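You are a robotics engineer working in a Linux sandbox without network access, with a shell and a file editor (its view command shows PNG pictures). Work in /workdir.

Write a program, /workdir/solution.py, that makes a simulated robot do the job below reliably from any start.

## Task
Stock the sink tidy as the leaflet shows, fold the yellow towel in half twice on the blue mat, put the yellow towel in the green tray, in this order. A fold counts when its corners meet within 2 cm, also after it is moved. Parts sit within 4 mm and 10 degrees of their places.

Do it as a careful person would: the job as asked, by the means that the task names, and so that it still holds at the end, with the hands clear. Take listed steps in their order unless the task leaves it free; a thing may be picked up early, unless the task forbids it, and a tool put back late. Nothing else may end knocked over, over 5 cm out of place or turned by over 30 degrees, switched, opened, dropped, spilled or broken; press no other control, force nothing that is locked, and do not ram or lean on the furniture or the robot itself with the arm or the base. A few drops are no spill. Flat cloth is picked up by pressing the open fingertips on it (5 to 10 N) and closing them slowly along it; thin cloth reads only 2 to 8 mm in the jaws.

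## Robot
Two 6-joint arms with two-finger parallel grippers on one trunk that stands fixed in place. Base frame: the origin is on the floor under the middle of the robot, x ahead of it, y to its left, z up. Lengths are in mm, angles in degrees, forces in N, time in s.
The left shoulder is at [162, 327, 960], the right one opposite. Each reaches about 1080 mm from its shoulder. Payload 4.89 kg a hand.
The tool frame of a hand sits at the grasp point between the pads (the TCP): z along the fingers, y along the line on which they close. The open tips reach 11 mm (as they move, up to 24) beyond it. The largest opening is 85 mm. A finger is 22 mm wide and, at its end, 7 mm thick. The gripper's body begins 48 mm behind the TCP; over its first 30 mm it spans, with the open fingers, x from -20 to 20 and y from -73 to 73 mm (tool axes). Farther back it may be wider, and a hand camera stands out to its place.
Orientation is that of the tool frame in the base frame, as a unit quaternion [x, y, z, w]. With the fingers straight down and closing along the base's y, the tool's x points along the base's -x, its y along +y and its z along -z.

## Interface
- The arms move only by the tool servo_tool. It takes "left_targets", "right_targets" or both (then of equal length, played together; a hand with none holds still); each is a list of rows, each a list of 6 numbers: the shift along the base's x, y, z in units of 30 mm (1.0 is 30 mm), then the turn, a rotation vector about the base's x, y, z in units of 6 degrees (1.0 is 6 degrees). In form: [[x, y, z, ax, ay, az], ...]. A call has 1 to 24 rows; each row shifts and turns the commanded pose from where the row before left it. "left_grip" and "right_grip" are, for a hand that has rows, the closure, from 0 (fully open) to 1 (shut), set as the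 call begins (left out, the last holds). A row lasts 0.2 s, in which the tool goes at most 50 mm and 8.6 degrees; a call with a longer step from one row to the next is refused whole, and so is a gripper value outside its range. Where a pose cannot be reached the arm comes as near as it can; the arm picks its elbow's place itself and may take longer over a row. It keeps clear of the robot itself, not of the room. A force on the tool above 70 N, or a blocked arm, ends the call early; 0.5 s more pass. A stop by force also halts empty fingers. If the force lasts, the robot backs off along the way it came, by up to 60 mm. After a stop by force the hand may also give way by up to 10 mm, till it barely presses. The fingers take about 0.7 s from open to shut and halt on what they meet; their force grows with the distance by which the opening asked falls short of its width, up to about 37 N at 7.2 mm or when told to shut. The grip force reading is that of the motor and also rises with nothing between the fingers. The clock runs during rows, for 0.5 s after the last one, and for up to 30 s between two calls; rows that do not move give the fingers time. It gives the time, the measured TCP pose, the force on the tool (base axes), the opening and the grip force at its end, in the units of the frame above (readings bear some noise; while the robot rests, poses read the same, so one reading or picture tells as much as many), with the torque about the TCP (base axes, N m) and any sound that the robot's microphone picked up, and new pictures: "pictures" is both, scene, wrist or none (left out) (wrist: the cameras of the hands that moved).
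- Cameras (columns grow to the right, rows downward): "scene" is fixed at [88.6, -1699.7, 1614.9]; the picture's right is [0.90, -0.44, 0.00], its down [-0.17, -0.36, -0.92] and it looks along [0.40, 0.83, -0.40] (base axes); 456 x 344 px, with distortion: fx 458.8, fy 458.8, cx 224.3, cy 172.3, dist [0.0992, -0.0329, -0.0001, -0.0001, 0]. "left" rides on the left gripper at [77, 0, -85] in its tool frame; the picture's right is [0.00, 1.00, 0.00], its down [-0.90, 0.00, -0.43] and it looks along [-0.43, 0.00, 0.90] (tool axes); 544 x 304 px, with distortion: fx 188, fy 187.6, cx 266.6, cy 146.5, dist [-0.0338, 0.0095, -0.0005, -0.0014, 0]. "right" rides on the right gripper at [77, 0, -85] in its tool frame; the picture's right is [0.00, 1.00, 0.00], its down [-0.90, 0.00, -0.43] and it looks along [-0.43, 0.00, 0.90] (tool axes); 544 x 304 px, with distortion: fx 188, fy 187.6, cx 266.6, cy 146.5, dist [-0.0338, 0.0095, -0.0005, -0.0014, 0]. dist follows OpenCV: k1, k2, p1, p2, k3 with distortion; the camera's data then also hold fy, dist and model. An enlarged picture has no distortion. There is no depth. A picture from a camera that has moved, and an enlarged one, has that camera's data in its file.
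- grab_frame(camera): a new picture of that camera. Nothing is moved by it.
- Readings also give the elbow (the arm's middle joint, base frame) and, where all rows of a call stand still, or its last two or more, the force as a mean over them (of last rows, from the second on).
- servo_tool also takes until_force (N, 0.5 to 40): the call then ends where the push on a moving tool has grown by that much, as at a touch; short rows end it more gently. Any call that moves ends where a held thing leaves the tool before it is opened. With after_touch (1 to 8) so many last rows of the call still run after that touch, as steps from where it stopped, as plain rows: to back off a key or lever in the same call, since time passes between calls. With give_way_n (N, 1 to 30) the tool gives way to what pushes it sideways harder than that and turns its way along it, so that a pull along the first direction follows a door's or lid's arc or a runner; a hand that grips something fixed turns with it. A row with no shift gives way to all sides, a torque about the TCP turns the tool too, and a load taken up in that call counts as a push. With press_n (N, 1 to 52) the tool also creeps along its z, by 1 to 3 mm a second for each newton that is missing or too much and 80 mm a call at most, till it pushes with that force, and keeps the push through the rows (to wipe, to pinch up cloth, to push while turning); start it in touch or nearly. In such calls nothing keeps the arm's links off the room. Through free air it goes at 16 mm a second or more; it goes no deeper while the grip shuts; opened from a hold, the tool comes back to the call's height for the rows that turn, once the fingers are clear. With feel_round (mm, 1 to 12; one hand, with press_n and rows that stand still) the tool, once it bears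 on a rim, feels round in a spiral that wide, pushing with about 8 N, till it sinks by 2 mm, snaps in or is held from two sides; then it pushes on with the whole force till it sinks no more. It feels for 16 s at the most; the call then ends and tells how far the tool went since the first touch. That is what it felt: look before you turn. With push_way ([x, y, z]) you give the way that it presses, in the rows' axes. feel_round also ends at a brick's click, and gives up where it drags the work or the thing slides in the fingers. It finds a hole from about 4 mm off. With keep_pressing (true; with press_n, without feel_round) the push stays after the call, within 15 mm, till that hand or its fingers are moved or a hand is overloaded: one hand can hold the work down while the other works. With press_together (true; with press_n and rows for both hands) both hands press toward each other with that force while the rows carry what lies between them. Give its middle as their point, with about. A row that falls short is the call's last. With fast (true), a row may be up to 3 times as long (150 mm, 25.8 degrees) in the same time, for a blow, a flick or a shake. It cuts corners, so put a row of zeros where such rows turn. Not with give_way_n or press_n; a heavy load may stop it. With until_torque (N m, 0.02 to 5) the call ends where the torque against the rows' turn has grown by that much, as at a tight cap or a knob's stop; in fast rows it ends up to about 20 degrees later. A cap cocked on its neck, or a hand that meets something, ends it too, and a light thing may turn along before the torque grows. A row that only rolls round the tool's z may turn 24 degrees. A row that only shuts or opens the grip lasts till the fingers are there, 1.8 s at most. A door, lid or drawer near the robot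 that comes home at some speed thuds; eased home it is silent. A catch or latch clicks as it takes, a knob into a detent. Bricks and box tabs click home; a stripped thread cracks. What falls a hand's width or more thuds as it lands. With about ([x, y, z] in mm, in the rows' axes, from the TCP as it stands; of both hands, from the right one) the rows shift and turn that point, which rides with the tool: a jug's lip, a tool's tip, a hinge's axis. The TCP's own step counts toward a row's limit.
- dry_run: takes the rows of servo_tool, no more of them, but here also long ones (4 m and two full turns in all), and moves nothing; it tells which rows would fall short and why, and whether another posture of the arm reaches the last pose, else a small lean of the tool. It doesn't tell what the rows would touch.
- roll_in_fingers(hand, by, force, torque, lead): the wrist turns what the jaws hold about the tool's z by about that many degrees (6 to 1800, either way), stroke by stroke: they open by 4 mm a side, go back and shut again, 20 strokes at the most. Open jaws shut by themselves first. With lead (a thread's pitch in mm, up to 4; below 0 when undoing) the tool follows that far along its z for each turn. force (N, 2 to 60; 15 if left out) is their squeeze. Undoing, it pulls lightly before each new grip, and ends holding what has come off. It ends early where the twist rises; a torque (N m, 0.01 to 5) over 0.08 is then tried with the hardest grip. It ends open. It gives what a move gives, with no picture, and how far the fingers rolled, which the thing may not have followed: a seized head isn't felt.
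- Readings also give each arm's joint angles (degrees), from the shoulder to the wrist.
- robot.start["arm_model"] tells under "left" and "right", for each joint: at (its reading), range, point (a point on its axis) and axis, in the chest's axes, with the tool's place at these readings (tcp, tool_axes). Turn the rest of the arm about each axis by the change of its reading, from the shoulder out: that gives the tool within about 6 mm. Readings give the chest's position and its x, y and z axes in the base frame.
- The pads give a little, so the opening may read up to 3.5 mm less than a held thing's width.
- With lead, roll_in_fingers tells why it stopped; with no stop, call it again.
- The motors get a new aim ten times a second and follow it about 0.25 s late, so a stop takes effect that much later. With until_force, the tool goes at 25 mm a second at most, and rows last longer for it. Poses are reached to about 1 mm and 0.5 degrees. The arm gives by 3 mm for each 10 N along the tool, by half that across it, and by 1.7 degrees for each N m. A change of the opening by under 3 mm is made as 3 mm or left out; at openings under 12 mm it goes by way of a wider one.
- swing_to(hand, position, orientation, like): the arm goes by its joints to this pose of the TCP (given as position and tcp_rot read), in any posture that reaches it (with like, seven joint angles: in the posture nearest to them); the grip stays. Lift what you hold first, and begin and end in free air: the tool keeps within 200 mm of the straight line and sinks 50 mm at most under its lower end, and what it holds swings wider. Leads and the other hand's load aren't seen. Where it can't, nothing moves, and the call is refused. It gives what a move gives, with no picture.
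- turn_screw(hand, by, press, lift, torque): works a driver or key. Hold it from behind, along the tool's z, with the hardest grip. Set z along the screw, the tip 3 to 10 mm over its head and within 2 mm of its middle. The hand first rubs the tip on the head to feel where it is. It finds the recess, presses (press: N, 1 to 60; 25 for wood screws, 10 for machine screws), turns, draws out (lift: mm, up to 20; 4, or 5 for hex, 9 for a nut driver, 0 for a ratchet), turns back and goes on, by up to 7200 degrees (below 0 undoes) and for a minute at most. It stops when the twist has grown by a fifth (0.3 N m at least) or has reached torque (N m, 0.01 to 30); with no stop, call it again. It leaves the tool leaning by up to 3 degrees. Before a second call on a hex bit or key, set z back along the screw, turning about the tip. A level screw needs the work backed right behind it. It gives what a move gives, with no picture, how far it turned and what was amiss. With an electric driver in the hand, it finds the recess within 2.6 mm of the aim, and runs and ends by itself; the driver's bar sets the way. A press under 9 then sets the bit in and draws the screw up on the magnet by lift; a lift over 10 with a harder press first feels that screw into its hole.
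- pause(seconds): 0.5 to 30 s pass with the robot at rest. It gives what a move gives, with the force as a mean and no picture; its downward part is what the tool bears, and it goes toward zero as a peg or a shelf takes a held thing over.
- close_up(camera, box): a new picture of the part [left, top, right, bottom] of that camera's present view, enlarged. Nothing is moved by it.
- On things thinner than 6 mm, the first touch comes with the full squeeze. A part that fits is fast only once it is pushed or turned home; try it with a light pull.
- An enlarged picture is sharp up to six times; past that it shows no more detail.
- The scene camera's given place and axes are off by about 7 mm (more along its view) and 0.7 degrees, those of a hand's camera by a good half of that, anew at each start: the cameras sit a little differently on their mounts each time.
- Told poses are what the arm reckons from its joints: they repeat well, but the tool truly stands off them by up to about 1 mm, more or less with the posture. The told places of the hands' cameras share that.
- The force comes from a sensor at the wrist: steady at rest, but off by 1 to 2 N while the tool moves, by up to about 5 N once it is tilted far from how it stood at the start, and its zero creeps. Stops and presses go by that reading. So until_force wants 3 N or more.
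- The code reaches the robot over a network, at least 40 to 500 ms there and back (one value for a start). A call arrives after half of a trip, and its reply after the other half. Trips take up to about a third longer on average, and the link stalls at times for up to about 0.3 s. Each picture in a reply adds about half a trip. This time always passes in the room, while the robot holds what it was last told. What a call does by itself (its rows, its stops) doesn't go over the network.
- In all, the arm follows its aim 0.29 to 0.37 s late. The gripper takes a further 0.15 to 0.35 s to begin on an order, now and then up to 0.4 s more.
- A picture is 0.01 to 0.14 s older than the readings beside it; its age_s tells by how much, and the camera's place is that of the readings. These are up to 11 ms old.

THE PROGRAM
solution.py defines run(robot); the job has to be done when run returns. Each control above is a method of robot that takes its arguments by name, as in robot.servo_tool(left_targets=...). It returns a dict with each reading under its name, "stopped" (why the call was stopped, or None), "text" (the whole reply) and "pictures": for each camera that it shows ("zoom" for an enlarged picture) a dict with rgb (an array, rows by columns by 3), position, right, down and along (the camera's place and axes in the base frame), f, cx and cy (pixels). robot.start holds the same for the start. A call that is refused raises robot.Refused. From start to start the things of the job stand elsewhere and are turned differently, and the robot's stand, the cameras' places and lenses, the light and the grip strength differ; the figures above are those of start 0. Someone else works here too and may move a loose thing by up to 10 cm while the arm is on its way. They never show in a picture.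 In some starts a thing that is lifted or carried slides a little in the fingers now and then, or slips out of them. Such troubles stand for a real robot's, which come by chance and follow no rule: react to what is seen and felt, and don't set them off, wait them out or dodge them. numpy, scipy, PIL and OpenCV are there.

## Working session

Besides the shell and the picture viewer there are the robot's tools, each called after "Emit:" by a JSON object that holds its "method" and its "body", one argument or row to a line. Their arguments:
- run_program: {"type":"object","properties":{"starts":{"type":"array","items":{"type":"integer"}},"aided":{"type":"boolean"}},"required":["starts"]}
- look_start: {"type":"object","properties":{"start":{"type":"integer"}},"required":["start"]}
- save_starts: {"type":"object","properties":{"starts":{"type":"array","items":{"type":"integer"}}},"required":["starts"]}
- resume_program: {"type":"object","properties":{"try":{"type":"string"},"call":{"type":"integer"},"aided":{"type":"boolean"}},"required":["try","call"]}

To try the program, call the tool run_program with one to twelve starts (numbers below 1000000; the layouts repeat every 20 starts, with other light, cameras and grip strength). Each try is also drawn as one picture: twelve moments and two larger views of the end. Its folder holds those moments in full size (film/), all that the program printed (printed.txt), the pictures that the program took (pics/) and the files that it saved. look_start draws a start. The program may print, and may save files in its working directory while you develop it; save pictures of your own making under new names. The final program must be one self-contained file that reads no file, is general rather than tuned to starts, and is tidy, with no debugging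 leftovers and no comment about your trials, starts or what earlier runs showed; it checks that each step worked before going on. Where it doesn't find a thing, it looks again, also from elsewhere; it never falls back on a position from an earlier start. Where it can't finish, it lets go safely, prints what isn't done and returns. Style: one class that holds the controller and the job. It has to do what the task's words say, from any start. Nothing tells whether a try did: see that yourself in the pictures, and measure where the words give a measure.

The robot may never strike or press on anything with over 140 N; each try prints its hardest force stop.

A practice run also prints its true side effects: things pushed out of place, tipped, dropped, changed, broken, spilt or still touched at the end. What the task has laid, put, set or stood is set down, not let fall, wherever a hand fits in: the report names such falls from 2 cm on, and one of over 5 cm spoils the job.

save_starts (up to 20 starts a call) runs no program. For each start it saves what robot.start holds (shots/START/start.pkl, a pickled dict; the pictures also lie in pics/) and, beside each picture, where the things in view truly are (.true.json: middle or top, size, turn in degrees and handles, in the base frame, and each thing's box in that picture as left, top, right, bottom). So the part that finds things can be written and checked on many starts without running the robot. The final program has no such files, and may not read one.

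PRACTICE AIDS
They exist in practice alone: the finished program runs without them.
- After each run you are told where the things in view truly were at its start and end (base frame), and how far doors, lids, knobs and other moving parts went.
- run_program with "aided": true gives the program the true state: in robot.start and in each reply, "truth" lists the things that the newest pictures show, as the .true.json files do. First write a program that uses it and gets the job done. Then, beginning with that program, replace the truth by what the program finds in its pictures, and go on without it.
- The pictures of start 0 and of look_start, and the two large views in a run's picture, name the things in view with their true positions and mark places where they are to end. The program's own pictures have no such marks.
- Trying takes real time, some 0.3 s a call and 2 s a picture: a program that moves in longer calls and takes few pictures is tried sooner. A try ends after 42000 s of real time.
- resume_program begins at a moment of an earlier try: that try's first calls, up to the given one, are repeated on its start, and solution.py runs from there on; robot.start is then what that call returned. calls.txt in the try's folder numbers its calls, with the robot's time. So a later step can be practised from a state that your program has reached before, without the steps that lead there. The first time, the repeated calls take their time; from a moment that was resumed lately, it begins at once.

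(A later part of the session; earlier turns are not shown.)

View /workdir/tmp/m.png

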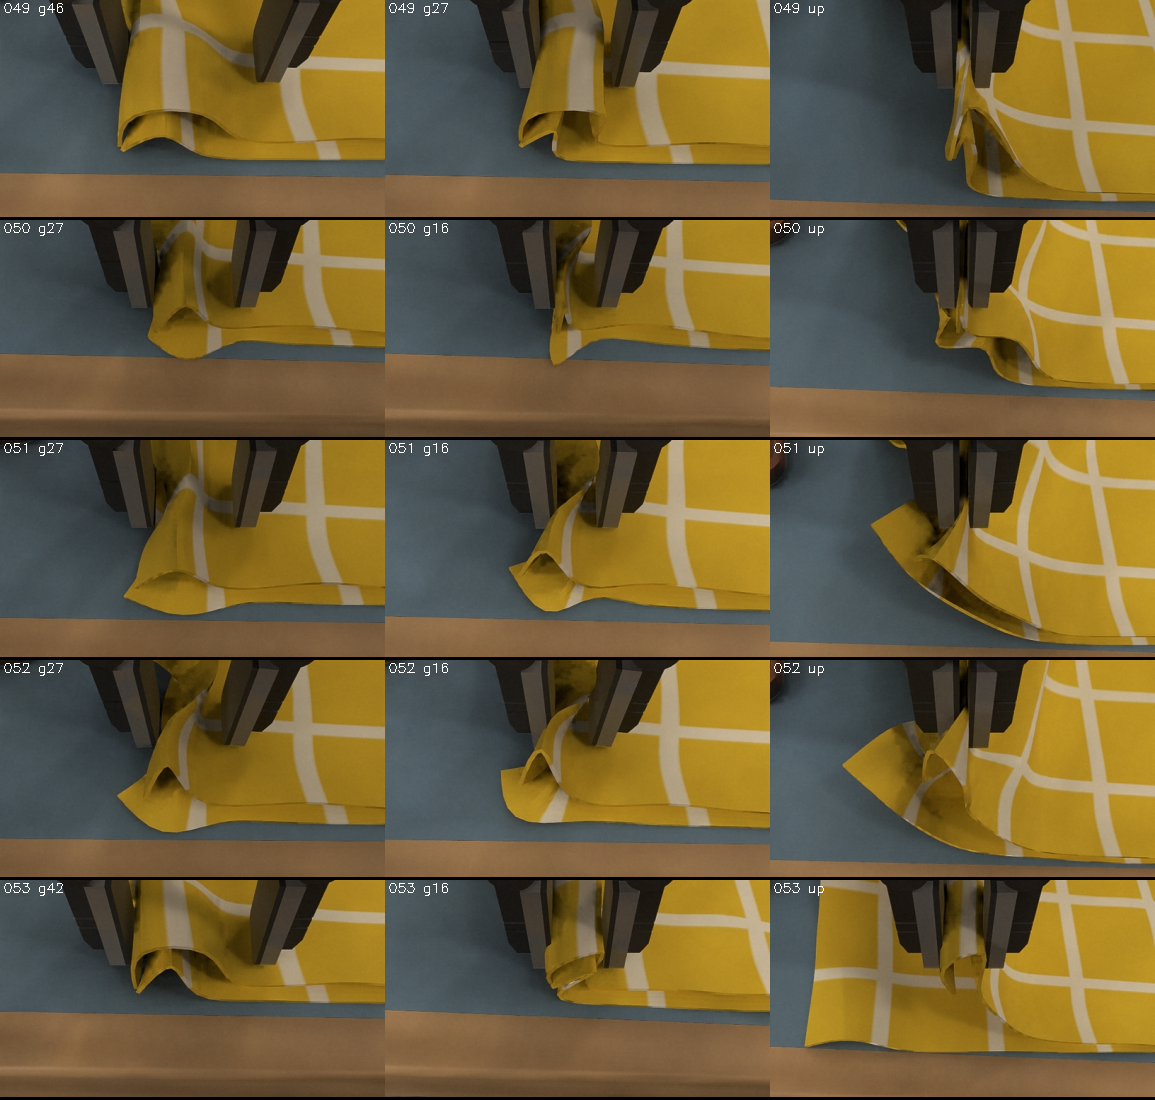

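```bash
cd /workdir
cat tmp/ed.py; cat tmp/fake3.py; cat tmp/cs.sh; for s in 240 244 248 256; do grep -h "SHEET find_edges" runs/046_start$s/log.txt | cut -c1-170; done
```

```text
import re
class Ed:
    def __init__(e,f): e.f=f; e.s=open(f).read()
    def rep(e,a,b,n=1):
        assert e.s.count(a)==n,(e.s.count(a),a); e.s=e.s.replace(a,b); return e
    def method(e,name,new):
        m=re.search(r'    def '+name+r'\(.*?(?=\n    (?:def |@static)|\Z)',e.s,re.S); e.s=e.s[:m.start()]+new.strip('\n')+'\n'+e.s[m.end():]; return e
    def save(e): open(e.f,'w').write(e.s)
# kinematic check of the cloth pipeline
import sys; sys.path[:0]=['/workdir','/workdir/src']
from cloth import *
import pickle
LAY=pickle.load(open('/workdir/tmp/layouts.pkl','rb'))
I=lambda a: np.round(a).astype(int).tolist()
class F(Motion,Sight,Cloth):
    def __init__(s,n,var=0):
        L=s.L=LAY[n]; s.var=var; short=n in(3,6,18); t=L['white sink tidy']; c=np.array(t['centre'][:2]); side=-s.heading(t['yaw']); g=L['linen tray']
        s.C=np.array(L['yellow towel']['own_corners'])
        s.back=np.array([0,1.]) if short else np.array([1.,0]); s.aside=np.array([-s.back[1],s.back[0]]); s.origin=np.array([715,-230.]) if short else np.array([620,L['yellow towel']['centre'][1]+13])
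        s.blocks={'brown tray':(c+side*50,t['yaw'],(190,330),752),'tidy':(c,t['yaw'],(64,282),790),'brush':(c+s.heading(t['yaw']+90)*46,t['yaw'],(47,47),812),'bottle':(c+s.heading(t['yaw']+90)*110,t['yaw'],(46,46),880),'green tray':(np.array(g['top'][:2]),g['yaw']+90,(272,207),768)}
        for k,(d,h) in enumerate(((425,60),(450,120),(480,190),(510,270))): s.blocks[k]=(s.origin+s.back*(d+150),s.bearing(s.back),(300,1200),TABLE+h)
        s.Q={h:s.pose((430,470*SIDE[h]),1090) for h in HANDS}; s.state={h+k:v for h in HANDS for k,v in (('_finger_gap',2),('_grasp_force',30),('_ft_force',[0,0,0]),('_wrist_torque',[0,0,0]))}; s.bad=[]; s.t=0; s.nc=0; s.no=0; s.all=[]
    def where(s,h): return s.Q[h].copy()
    def servo(s,**k):
        s.t+=0.8+0.2*max(len(v) for v in k.values() if isinstance(v,list))
        for h in HANDS:
            if h+'_targets' in k:
                r=np.sum(k[h+'_targets'],0); s.Q[h]=s.Q[h]+[*(r[:3]*30+TIP*np.radians(6)*np.array([-r[4],r[3],0])),0,-r[4]*6,r[3]*6]
                s.state[h+'_ft_force']=[0,0,10*('press_n' in k)]
        return {'stopped':None}
    def move(s,ways,step=46,gap=None,rest=0,until_force=None):
        if until_force: ways={h:[s.Q[h]+(w[0]-s.Q[h])*.55] for h,w in ways.items()}
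        P=s.spread(ways,step); n=len(next(iter(P.values()))); g=gap if gap is not None else 30; s.t+=0.2*(n+rest)+0.6
        w=[(h[0],I([x.min() for x in s.room(h,P[h],g)])) for h in P]; ap=s.apart(*[P[h] if h in P else np.repeat(s.where(h)[None],n,0) for h in HANDS],g).min()
        f=sys._getframe(1); who=[]
        while f.f_code.co_name!='fold_towel': who.append(f.f_code.co_name); f=f.f_back
        why=[]
        for h in P:
            B,R,_=s.arm(h,P[h],g); keep=s.blocks
            for k in keep:
                s.blocks={k:keep[k]}; d=(s.distance(B[:,:-10])-R[:-10]).min(0)
                if d.min()<3: why.append((h[0],k,int(d.argmin())))
            s.blocks=keep
        rec=('/'.join(who[::-1][-3:]),{h[0]:I(ways[h][-1]) for h in ways},[x[1] for x in w],round(ap),why); s.all.append(rec)
        if min(min(x[1]) for x in w)<3 or ap<5: s.bad.append(rec)
        for h in ways: s.Q[h]=np.array(ways[h][-1]); s.state[h+'_ft_force']=[0,0,0]
    def look(s,*a,**k): return None
    def calibrate(s,h): pass
    variant=dict(margin=16,hem=26,left=-999,side=int(__import__('os').environ.get('S',1)),press=0,depth=10,turn=int(__import__('os').environ.get('T',-30)))
    def look_down(s,*a): return None
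    def find_corners(s,p,m,half):
        b=s.bearing(s.back); return [(1.7,np.r_[s.C[1,:2],b+161,b+249])]
    def tips_of(s,*a): return [(s.C[0,:2],s.bearing(s.back)+4,60)] if s.var==0 else []
    def find_outline(s,hand,m,reach,z=0):
        s.no+=1; lo,hi,r,l=[(0,1,0,1),(0,322-100*s.back[0],-145,145),(40,236,-145,145),(40,236,-145,0),*[(40,236,-145,2) if s.variant['side']>0 else (40,236,-2,145)]*2,(0,1,0,1)][s.no-1]
        return np.array([s.spot(a,b) for a in (lo,hi) for b in (r,l)])
    def find_end(s,hand,near,*a): return near,0

    def find_tip(s,hand,near,way,reach=40,chord=22):
        if chord==30: return s.tips_of()[0]
        d,a,f=[(110,-80,60),(160,-90,95),(70,-50,20),(150,-55,130)][s.var]
        return (s.spot(d,a),s.bearing(s.back)+f,90) if reach in(82,25) else (near,0,90)
    def find_tray(s,hand): s.look_over(hand,s.blocks['green tray'][0],280)
if __name__=='__main__':
  for a in sys.argv[1:]:
    n,var=map(int,(a+':0').split(':')[:2]); d=F(n,var); d.fold_towel()
    strip=np.array([[*d.spot(x,y),0] for x in range(0,301,25) for y in (-145,145)])
    if d.bad or len(sys.argv)<4: print(a,'lane',I(d.spot(140)),'free',round(d.distance(strip).min()),'t',round(d.t),d.plan_carry()[:2])
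    for b in (d.all if a.endswith(':v') else d.bad): print('    ',*b)
#!/bin/bash
# cs.sh RUN pattern
for d in /workdir/runs/$1_start*; do echo "== ${d##*start}"; grep -E "^($2)" $d/log.txt | sed 's/, /,/g' | cut -c1-${3:-200}; done
SHEET find_edges [[-32, 139, -191], [-27, -144, -173], [214, -132, 0], [187, 150, 13]] 0.58 d12,d03 297 300 spread 413 t 83.2 call 52
SHEET find_edges [[16, 155, 0], [3, -141, 0], [0, -142, 2], [14, 142, 1]] 0.52 d12,d03 4 13 spread 297 t 121.5 call 75
SHEET find_edges [[11, 134, -239], [-30, -131, -240], [148, -134, 0], [123, 150, 12]] 0.41 d12,d03 299 275 spread 407 t 65.4 call 40
SHEET find_edges [[9, 154, 0], [11, -142, 2], [6, -139, 6], [11, 145, 2]] 0.5 d12,d03 7 9 spread 296 t 108.7 call 65
SHEET find_edges [[-8, 113, -236], [-32, -145, -205], [179, -101, 0], [88, 162, 13]] 0.43 d12,d03 297 271 spread 395 t 80.7 call 42
SHEET find_edges [[0, 38, 0], [-41, -142, 8], [-3, -168, 1], [22, 115, 0]] 0.51 d12,d03 47 80 spread 284 t 128.5 call 66
SHEET find_edges [[-52, 172, -308], [-27, -104, -311], [77, -114, 0], [68, 155, 23]] 0.25 d12,d03 328 352 spread 439 t 62.9 call 42
SHEET find_edges [[2, 152, 0], [9, -143, 3], [2, -135, 7], [5, 158, 0]] 0.53 d12,d03 11 7 spread 301 t 103.7 call 66
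```

```bash
cd /workdir; cat src/sight.py
```

```text
import cv2
from motion import *

# Colours as the hand cameras show them; several for one name cover shade and glare.
COLOURS = {
    "mat": [(105, 122, 130), (110, 140, 165), (62, 72, 72), (200, 220, 232)],
    "brown": [(108, 63, 43), (48, 27, 19), (165, 100, 72), (130, 92, 80)],
    "white": [(165, 146, 122), (95, 85, 72), (235, 228, 212), (190, 184, 175)],
    "wood": [(180, 128, 74), (120, 82, 46), (240, 190, 125)],
    "yellow": [(185, 145, 28), (110, 82, 10), (250, 222, 75)],
    "green": [(58, 115, 52), (28, 52, 18), (100, 150, 95)],
    "moss": [(56, 79, 59), (32, 46, 35), (100, 125, 100)],
    "blue": [(50, 75, 115), (28, 36, 55)],
    "pink": [(240, 150, 128), (165, 92, 78), (254, 195, 172), (225, 180, 168)],
    "black": [(34, 30, 28), (58, 56, 56)],
}
# The parts in the leaflet's order: colours, the ratio of width to length if it is a block, the profile
# (height, radius or half length), the height of the fingertips and the width in the grip, and its socket's
# place along the tidy and rim height.
PARTS = {
    "bottle": (("green", "white"), None, [(2, 22), (38, 22), (68, 22), (86, 22), (104, 11), (120, 11), (120, 3), (128, 3)], 62, 44, 109.6, 37),
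    "brush": (("wood",), None, [(0, 24.5), (22, 24.5), (23.5, 26), (30, 25), (33, 11), (43, 13), (49, 16.5), (61, 16)], 19, 49, 46.3, 21),
    "stopper": (("black",), None, [(1, 15.5), (10, 18), (10, 7), (32, 7)], 18, 14, -12.1, 21),
    "block": (("moss", "blue"), 2 / 3, [(0, 24), (41, 24)], 14.5, 48, -64.0, 22),
    "soap": (("pink",), 1 / 2, [(2, 23.5), (38, 23.5)], 19, 48, -115.0, 22),
}
FOOT = TABLE + 4
SEAT = FOOT + 7


class Sight:
    @staticmethod
    def project(picture, points):
        """The pixels at which a picture shows points."""
        seen = (np.asarray(points, float) - picture["position"]) @ np.c_[picture["right"], picture["down"], picture["along"]]
        depth = np.maximum(seen[..., 2], 1.0)
        x, y = seen[..., 0] / depth, seen[..., 1] / depth
        if picture.get("dist") is not None:
            k1, k2, p1, p2, k3 = picture["dist"]
            r2 = np.minimum(x * x + y * y, 4.0)
            gain = 1 + r2 * (k1 + r2 * (k2 + r2 * k3))
            x, y = x * gain + 2 * p1 * x * y + p2 * (r2 + 2 * x * x), y * gain + p1 * (r2 + 2 * y * y) + 2 * p2 * x * y
        return np.stack([picture["f"] * x + picture["cx"], picture.get("fy", picture["f"]) * y + picture["cy"]], -1)

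    @staticmethod
    def sample(image, pixels, border=cv2.BORDER_CONSTANT):
        """An image's values at an array (rows, columns, 2) of pixels."""
        return cv2.remap(image, np.clip(pixels, -9999, 9999).astype(np.float32), None, cv2.INTER_LINEAR, borderMode=border)

    @staticmethod
    def lines(*strokes, pitch=2.0):
        """Points along strokes (lists of corners), and the stroke's direction at each."""
        points, ways = [], []
        for stroke in strokes:
            stroke = np.asarray(stroke, float)
            for a, b in zip(stroke, stroke[1:]):
                length = max(np.linalg.norm(b - a), 1e-6)
                count = max(1, round(length / pitch))
                points += list(a + np.outer((np.arange(count) + 0.5) / count, b - a))
                ways += [(b - a) / length] * count
        return np.array(points), np.array(ways)

    @staticmethod
    def placed(points, places):
        """A thing's own points in the base frame, for each of its places [x, y, yaw]."""
        places = np.atleast_2d(places)
        c, s = np.cos(np.radians(places[:, 2:3])), np.sin(np.radians(places[:, 2:3]))
        x, y, z = np.asarray(points, float).T
        return np.stack([places[:, :1] + c * x - s * y, places[:, 1:2] + s * x + c * y, 0 * c + z], -1)

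    def contrast(self, picture, outline, put, tries, blur):
        """How well an outline (points, directions) lies on a picture's edges, seen with a blur of so many mm.
        put(points, tries) places the points for each row of parameters."""
        points, ways = outline
        pixels = self.project(picture, put(points, tries))
        middle = tries[[len(tries) // 2]]
        along = self.project(picture, put(points + ways, middle))[0] - self.project(picture, put(points, middle))[0]
        lengths = np.maximum(np.linalg.norm(along, axis=1), 1e-6)
        reach = max(1.0, blur * np.median(lengths))
        normals = reach * along[:, ::-1] * [1, -1] / lengths[:, None]
        soft = cv2.GaussianBlur(np.log(picture["rgb"].astype(np.float32) + 12), (0, 0), max(0.8, reach / 2))
        a, b = (self.sample(soft, pixels + side * normals, cv2.BORDER_REPLICATE) for side in (1, -1))
        return ((np.sqrt(np.linalg.norm(a - b, axis=-1) + 0.03) - 0.33) * self.sample(picture["clear"], pixels)).mean(1)

    def snap(self, picture, outline, put, start, spans):
        """The parameters within about `spans` of `start` that lay an outline best on the edges, and its contrast."""
        steps = [np.linspace(-span, span, 7) if span else [0.0] for span in spans]
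        grid = np.stack(np.meshgrid(*steps), -1).reshape(-1, len(spans))
        best = np.array(start, float)
        for shrink in 0.5 ** np.arange(int(np.log2(spans[0] / 0.2)) + 1):
            tries = best + grid * shrink
            scores = self.contrast(picture, outline, put, tries, spans[0] * shrink / 4)
            best = tries[np.argmax(scores)]
        return best, scores.max()

    def calibrate(self, hand):
        """Finds how the camera sits off its given place by where it shows the pads of the open fingers."""
        rot, tcp = self.tool(hand)
        inner = self.state[hand + "_finger_gap"] / 2 + 0.2
        strokes = []
        for y, thick in ((inner, 6.15), (-inner, -6.15)):
            strokes += [[(-11.35, y, -22), (-11.35, y, 4)], [(-5, y, 10.8), (5, y, 10.8)],
                        [(11.35, y + thick, -22), (11.35, y + thick, 4)]]
            strokes += [[(10, y + 0.25 * thick, 8.15), (10, y + 0.85 * thick, 8.15)]] * 5
        outline = self.lines(*strokes, pitch=1.0)
        picture = self.look(hand, rot.apply([(15, 58, 20), (15, -58, 20), (0, 0, -45)]) + tcp, raw=True)

        def put(points, tries):
            seen = rot.apply(points) + tcp - picture["position"] - rot.apply(tries[:, :3])[:, None]
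            return picture["position"] + seen - np.radians(tries[:, 3, None, None]) * np.cross(picture["along"], seen)

        rough, _ = self.snap(picture, outline, put, np.zeros(4), (11, 11, 11, 0))
        fit = self.snap(picture, outline, put, rough, (2, 2, 2, 1))
        self.mounts[hand] = max(self.mounts[hand], fit, key=lambda mount: mount[1])

    def tool(self, hand):
        return Rot.from_quat(self.state[hand + "_tcp_rot"]), np.array(self.state[hand + "_position"])

    def look(self, hand, points=None, raw=False):
        """A picture of that hand's camera, enlarged to show the points, with the camera's true place."""
        rot, tcp = self.tool(hand)
        if points is None:
            picture = self.robot.grab_frame(camera=hand)["pictures"][hand]
        else:
            lens = self.robot.start["pictures"][hand]
            then = Rot.from_quat(self.robot.start[hand + "_tcp_rot"]) * rot.inv()
            pixels = self.project(lens, then.apply(np.asarray(points) - tcp) + self.robot.start[hand + "_position"])
            limit = lens["rgb"].shape[1::-1]
            low = np.clip(pixels.min(0) - 4, 0, np.subtract(limit, 30))
            high = np.clip(pixels.max(0) + 4, low + 30, limit)
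            picture = self.robot.close_up(camera=hand, box=[int(v) for v in (*low, *high)])["pictures"]["zoom"]
        mount = np.zeros(4) if raw else self.mounts[hand][0]
        roll = Rot.from_rotvec(np.multiply(picture["along"], mount[3]), degrees=True)
        picture = dict(picture, position=picture["position"] + rot.apply(mount[:3]), hand=hand,
                       right=roll.apply(picture["right"]), down=roll.apply(picture["down"]),
                       clear=np.ones(picture["rgb"].shape[:2], np.float32))
        half = self.state[hand + "_finger_gap"] / 2
        tip = TIP + 1 - 13 * (half / 42.5) ** 2
        finger = [(12, half - 1, half + 8, tip), (14, half - 1, half + 19, tip - 12), (22, half - 1, half + 45, -45)]
        for side, levels in () if raw else ((1, finger), (-1, finger), (1, [(25, -85, 85, -38), (25, -85, 85, -65)])):
            corners = [(i * x, side * y, z) for x, *ys, z in levels for y in ys for i in (1, -1)]
            self.hide(picture, rot.apply(corners) + tcp)
        return picture

    def hide(self, picture, corners):
        """Marks the part of a picture that a body with these corners covers."""
        cv2.fillConvexPoly(picture["clear"], cv2.convexHull(self.project(picture, corners).astype(np.int32)), 0.0)

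    @staticmethod
    def shares(rgb):
        """For each colour's name, how surely each pixel has it."""
        def features(colour):
            level = np.log(np.asarray(colour, np.float32) + 10)
            return np.stack([1.5 * (level[..., 0] - level[..., 1]), level[..., 2] - level[..., 1], 0.25 * level.mean(-1)], -1)

        seen = features(cv2.GaussianBlur(rgb, (0, 0), 0.8))
        off = np.array([np.min([((seen - features(c)) ** 2).sum(-1) for c in shades], 0) for shades in COLOURS.values()])
        weights = np.exp(-(off - off.min(0)) / 0.008)
        return dict(zip(COLOURS, (weights / weights.sum(0)).astype(np.float32)))

    def tint(self, picture, names):
        if "shares" not in picture:
            picture["shares"] = self.shares(picture["rgb"] * self.gains[picture["hand"]])
        return picture["clear"] * sum(picture["shares"][name] for name in names)

    def balance(self, picture):
        """Takes a camera's colour cast from how it shows the mat."""
        mat = picture["rgb"][self.tint(picture, ["mat"]) > 0.8]
        if len(mat) > 5000:
            gains = COLOURS["mat"][0] / np.median(mat, 0)
            self.gains[picture["hand"]] = (gains / gains.mean()).astype(np.float32)
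            del picture["shares"]

    @staticmethod
    def ring(z, radius, ratio=None, middle=0.0):
        """The corners of a level circle, or of a rectangle that lies across the x axis."""
        if ratio:
            return np.array([(middle + i * ratio * radius, j * radius, z) for i, j in ((1, 1), (1, -1), (-1, -1), (-1, 1), (1, 1))])
        angles = np.linspace(0, 2 * np.pi, 25)
        return np.c_[middle + radius * np.cos(angles), radius * np.sin(angles), z + 0 * angles]

    def search(self, picture, colours, inside, outside, near, reach, turns, least=1.0):
        """The place [x, y, yaw] on the mat about `near` where points `inside` show the colours and those `outside`
        don't. The share `least` of them should be in view."""
        layers = np.dstack([cv2.GaussianBlur(self.tint(picture, colours), (0, 0), 1.5), picture["clear"]])
        steps = np.arange(-reach, reach + 1, 4.0)
        best, score = None, -np.inf
        for turn in turns:
            tries = near + np.stack(np.meshgrid(steps, steps, [turn]), -1).reshape(-1, 3)
            a, b = (self.sample(layers, self.project(picture, self.placed(points, tries))).mean(1) for points in (inside, outside))
            scores = a[:, 0] / np.maximum(a[:, 1], least) - b[:, 0] / np.maximum(b[:, 1], 0.2)
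            scores[np.abs((tries[:, :2] - self.origin) @ self.back - 205) > 215] = -1
            if scores.max() > score:
                best, score = tries[np.argmax(scores)], scores.max()
        return best, score

    def part_outline(self, name, place, eye, foot):
        """Those edges of a part that are seen from `eye`, in the part's own frame."""
        ratio, profile = PARTS[name][1:3]
        eye = Rot.from_euler("z", -place[2], degrees=True).apply(eye - [*place[:2], 0])
        strokes = [self.ring(foot + z, r, ratio) for z, r in profile]
        if ratio:
            strokes += list(np.stack(strokes, 1)[:4])
        else:
            across = self.unit([eye[1], -eye[0], 0])
            strokes += [[side * r * across + [0, 0, foot + z] for z, r in profile] for side in (1, -1)]
        points, ways = self.lines(*strokes, pitch=2.5)
        rays = points + np.linspace(0.004, 0.6, 120)[:, None, None] * (eye - points)
        x, y, z = np.abs(rays).transpose(2, 0, 1)
        out = np.maximum(x / ratio, y) if ratio else np.hypot(x, y)
        seen = (out > np.interp(z - foot, *np.transpose(profile), right=-1) - 0.3).all(0)
        return points[seen], ways[seen]

    def find_part(self, picture, name, near, reach, foot=FOOT):
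        """The place [x, y, yaw] of an upright part, or None."""
        colours, ratio, profile = PARTS[name][:3]
        wide = max(r for _, r in profile)
        top = max(z for z, r in profile if r == wide)
        levels = (12, 78) if name == "bottle" else (top,)
        inside = np.vstack([self.ring(foot + z, wide * k, ratio)[:-1:1 if ratio else 3] for z in levels for k in (0.5, 0.85)])
        outside = self.lines(*[self.ring(foot + z, wide + 9, ratio) for z in levels], pitch=9)[0][::1 if ratio else 2]
        turns = np.arange(-80, 91, 10) if ratio and reach > 20 else [0]
        place, score = self.search(picture, colours[:1], inside, outside, near, reach, turns)
        for span in (8, 2):
            outline = self.part_outline(name, place, picture["position"], foot)
            place, contrast = self.snap(picture, outline, self.placed, place, (span, span, 1.5 * span if ratio else 0))
        return place if score + contrast > (0.5 if name == "bottle" else 0.7) else None

    def tidy_outline(self):
        strokes = [self.ring(FOOT + 5, 34, 141 / 34)]
        for _, ratio, profile, _, _, middle, rim in PARTS.values():
            wide = max(r for _, r in profile)
            for extra in (1.4, 4.7):
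                strokes.append(self.ring(FOOT + rim, wide + extra, ratio and (wide * ratio + extra) / (wide + extra), middle))
        return self.lines(*strokes, pitch=3)

    def find_tidy(self, picture, near):
        """The place [x, y, yaw] of the tidy, with its x towards the bottle's socket, or None."""
        inside = np.array([(x, y, FOOT + 5) for x in np.linspace(-132, 132, 12) for y in (-28, 28)])
        outside = self.lines(self.ring(FOOT + 5, 42, 3.55), pitch=24)[0]
        place, score = self.search(picture, ("white",), inside, outside, near, 150, np.arange(-88, 90, 4), 0.8)
        outline = self.tidy_outline()
        along, across, turn = (a.reshape(-1, 1) for a in np.meshgrid(np.arange(-110, 111, 2), np.arange(-6, 7, 2), [-1.5, 0, 1.5]))
        shifts = np.c_[along * self.heading(place[2]) + across * self.heading(place[2] + 90), turn]
        fits = []
        for flip in (0, 180):
            tries = place + shifts + [0, 0, flip]
            rough = tries[np.argmax(self.contrast(picture, outline, self.placed, tries, 1.2))]
            fits.append(self.snap(picture, outline, self.placed, rough, (3, 3, 1.5)))
        place, contrast = max(fits, key=lambda fit: fit[1])
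        return place if score > 0.3 and contrast > 0.15 else None

    def view(self, hand, spot, height, yaw, gap=85.0):
        """Points a hand's camera at a spot on the table, with the fingertips about so high above it."""
        leans = np.arange(-24.0, 60, 4)[:, None] * self.unit(np.subtract(spot[:2], [60, 420 * SIDE[hand]]))
        poses = np.c_[np.tile([*spot[:2], TABLE + height, yaw], (len(leans), 1)), leans]
        rots = self.rotation(poses)
        eye, ray = rots.apply([77, 0, -109]), rots.apply([-0.258, 0, 0.966])
        poses[:, :2] -= eye[:, :2] + ray[:, :2] * ((height + eye[:, 2]) / np.maximum(-ray[:, 2], 0.3))[:, None]
        free, slack = self.room(hand, poses, gap)
        other = np.tile(self.where(OTHER[hand]), (len(poses), 1))
        apart = self.apart(*((poses, other) if hand == "left" else (other, poses)), gap)
        cost = np.degrees(np.arccos(-ray[:, 2])) + np.linalg.norm(leans, axis=1)
        cost += 4 * np.maximum(0, 20 - np.min([free, slack, apart], 0))
        self.travel(hand, poses[np.argmin(cost)], gap)

    def survey(self):
        """Looks over the table from high up and maps its colours. Finds the mat and the two trays on it."""
        cell, corner = 4.0, np.array([100.0, -1100.0])
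        grid = np.dstack([*np.meshgrid(np.arange(330) * cell + corner[0], np.arange(520) * cell + corner[1]),
                          np.full((520, 330), TABLE)])
        names = (["mat"], ["green", "moss"], ["brown", "pink"])
        total, weight = np.zeros((*grid.shape[:2], len(names) + 1)), np.zeros((*grid.shape[:2], 1))
        self.move({hand: [np.r_[self.where(hand)[:2], 1120, self.where(hand)[3:]]] for hand in HANDS}, gap=85)
        for count, (x, y, lean) in enumerate(((530, -50, -10), (660, -50, 18), (640, 200, 10), (640, -300, 10))):
            self.move({hand: [self.pose((x, y + 250 * SIDE[hand]), 1130, 0, (lean, 0))] for hand in HANDS}, rest=1)
            for hand in HANDS:
                if count == 0:
                    self.calibrate(hand)
                picture = self.look(hand)
                self.balance(picture)
                layers = np.dstack([self.tint(picture, colours) for colours in names] + [picture["rgb"].mean(-1, np.float32)])
                pixels = self.project(picture, grid)
                share = (self.sample(picture["clear"], pixels) / np.linalg.norm((grid - picture["position"]) / 500, axis=-1) ** 4)[..., None]
                seen = self.sample(layers, pixels)
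                seen[..., 1] = np.minimum(seen[..., 1], self.sample(layers, self.project(picture, grid + 26 * UP))[..., 1])
                total += share * seen
                weight += share
            mat, green, brown, light = np.moveaxis(total / np.maximum(weight, 1e-9), -1, 0)
            box = self.patch(mat > 0.5, grid, 1500, join=True)
            if count == 0 or box is None:
                continue
            middle, angle, (long, wide) = box
            along, across = self.heading(angle), self.heading(angle + 90)
            u, v = (grid[..., :2] - middle) @ along, (grid[..., :2] - middle) @ across
            on_mat = (np.abs(u) < long / 2 + 10) & (np.abs(v) < wide / 2 + 10)
            trays = [self.patch(cv2.dilate(colour * on_mat, np.ones((2, 2))) > 0.5, grid, 500) for colour in (green, brown)]
            if all(trays):
                break
        else:
            raise Trouble("the mat with its two trays was not found")
        beyond = [light[(np.abs(u) < long / 2) & (np.abs(side * v - wide / 2 - 130) < 80) & (weight[..., 0] > 0)] for side in (1, -1)]
        side = middle @ across if abs(middle @ across) > 400 else np.median(beyond[0]) - np.median(beyond[1])
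        self.back = across * np.sign(side)
        self.aside = np.array([-self.back[1], self.back[0]])
        self.origin = middle - self.back * wide / 2
        for k, (depth, height) in enumerate(((425, 60), (450, 120), (480, 190), (510, 270))):
            self.blocks[k] = (self.origin + self.back * (depth + 150), self.bearing(self.back), (300, 1200), TABLE + height)
        self.blocks["green tray"] = (*trays[0], TABLE + 28)
        self.blocks["brown tray"] = (*trays[1], TABLE + 12)

    @staticmethod
    def patch(mask, grid, least, join=False):
        """The rectangle (middle, direction, size) round a map's largest patch, or round all that are large."""
        mask = cv2.morphologyEx(mask.astype(np.uint8), cv2.MORPH_OPEN, np.ones((3, 3)))
        _, labels, stats, _ = cv2.connectedComponentsWithStats(mask)
        areas = np.r_[0, stats[1:, cv2.CC_STAT_AREA]]
        if areas.max() < least:
            return None
        chosen = areas >= (areas.max() / 20 if join else areas.max())
        middle, size, angle = cv2.minAreaRect(grid[chosen[labels]][:, :2].astype(np.float32))
        return np.array(middle), angle + 90 * (size[1] > size[0]), (max(size), min(size))
```

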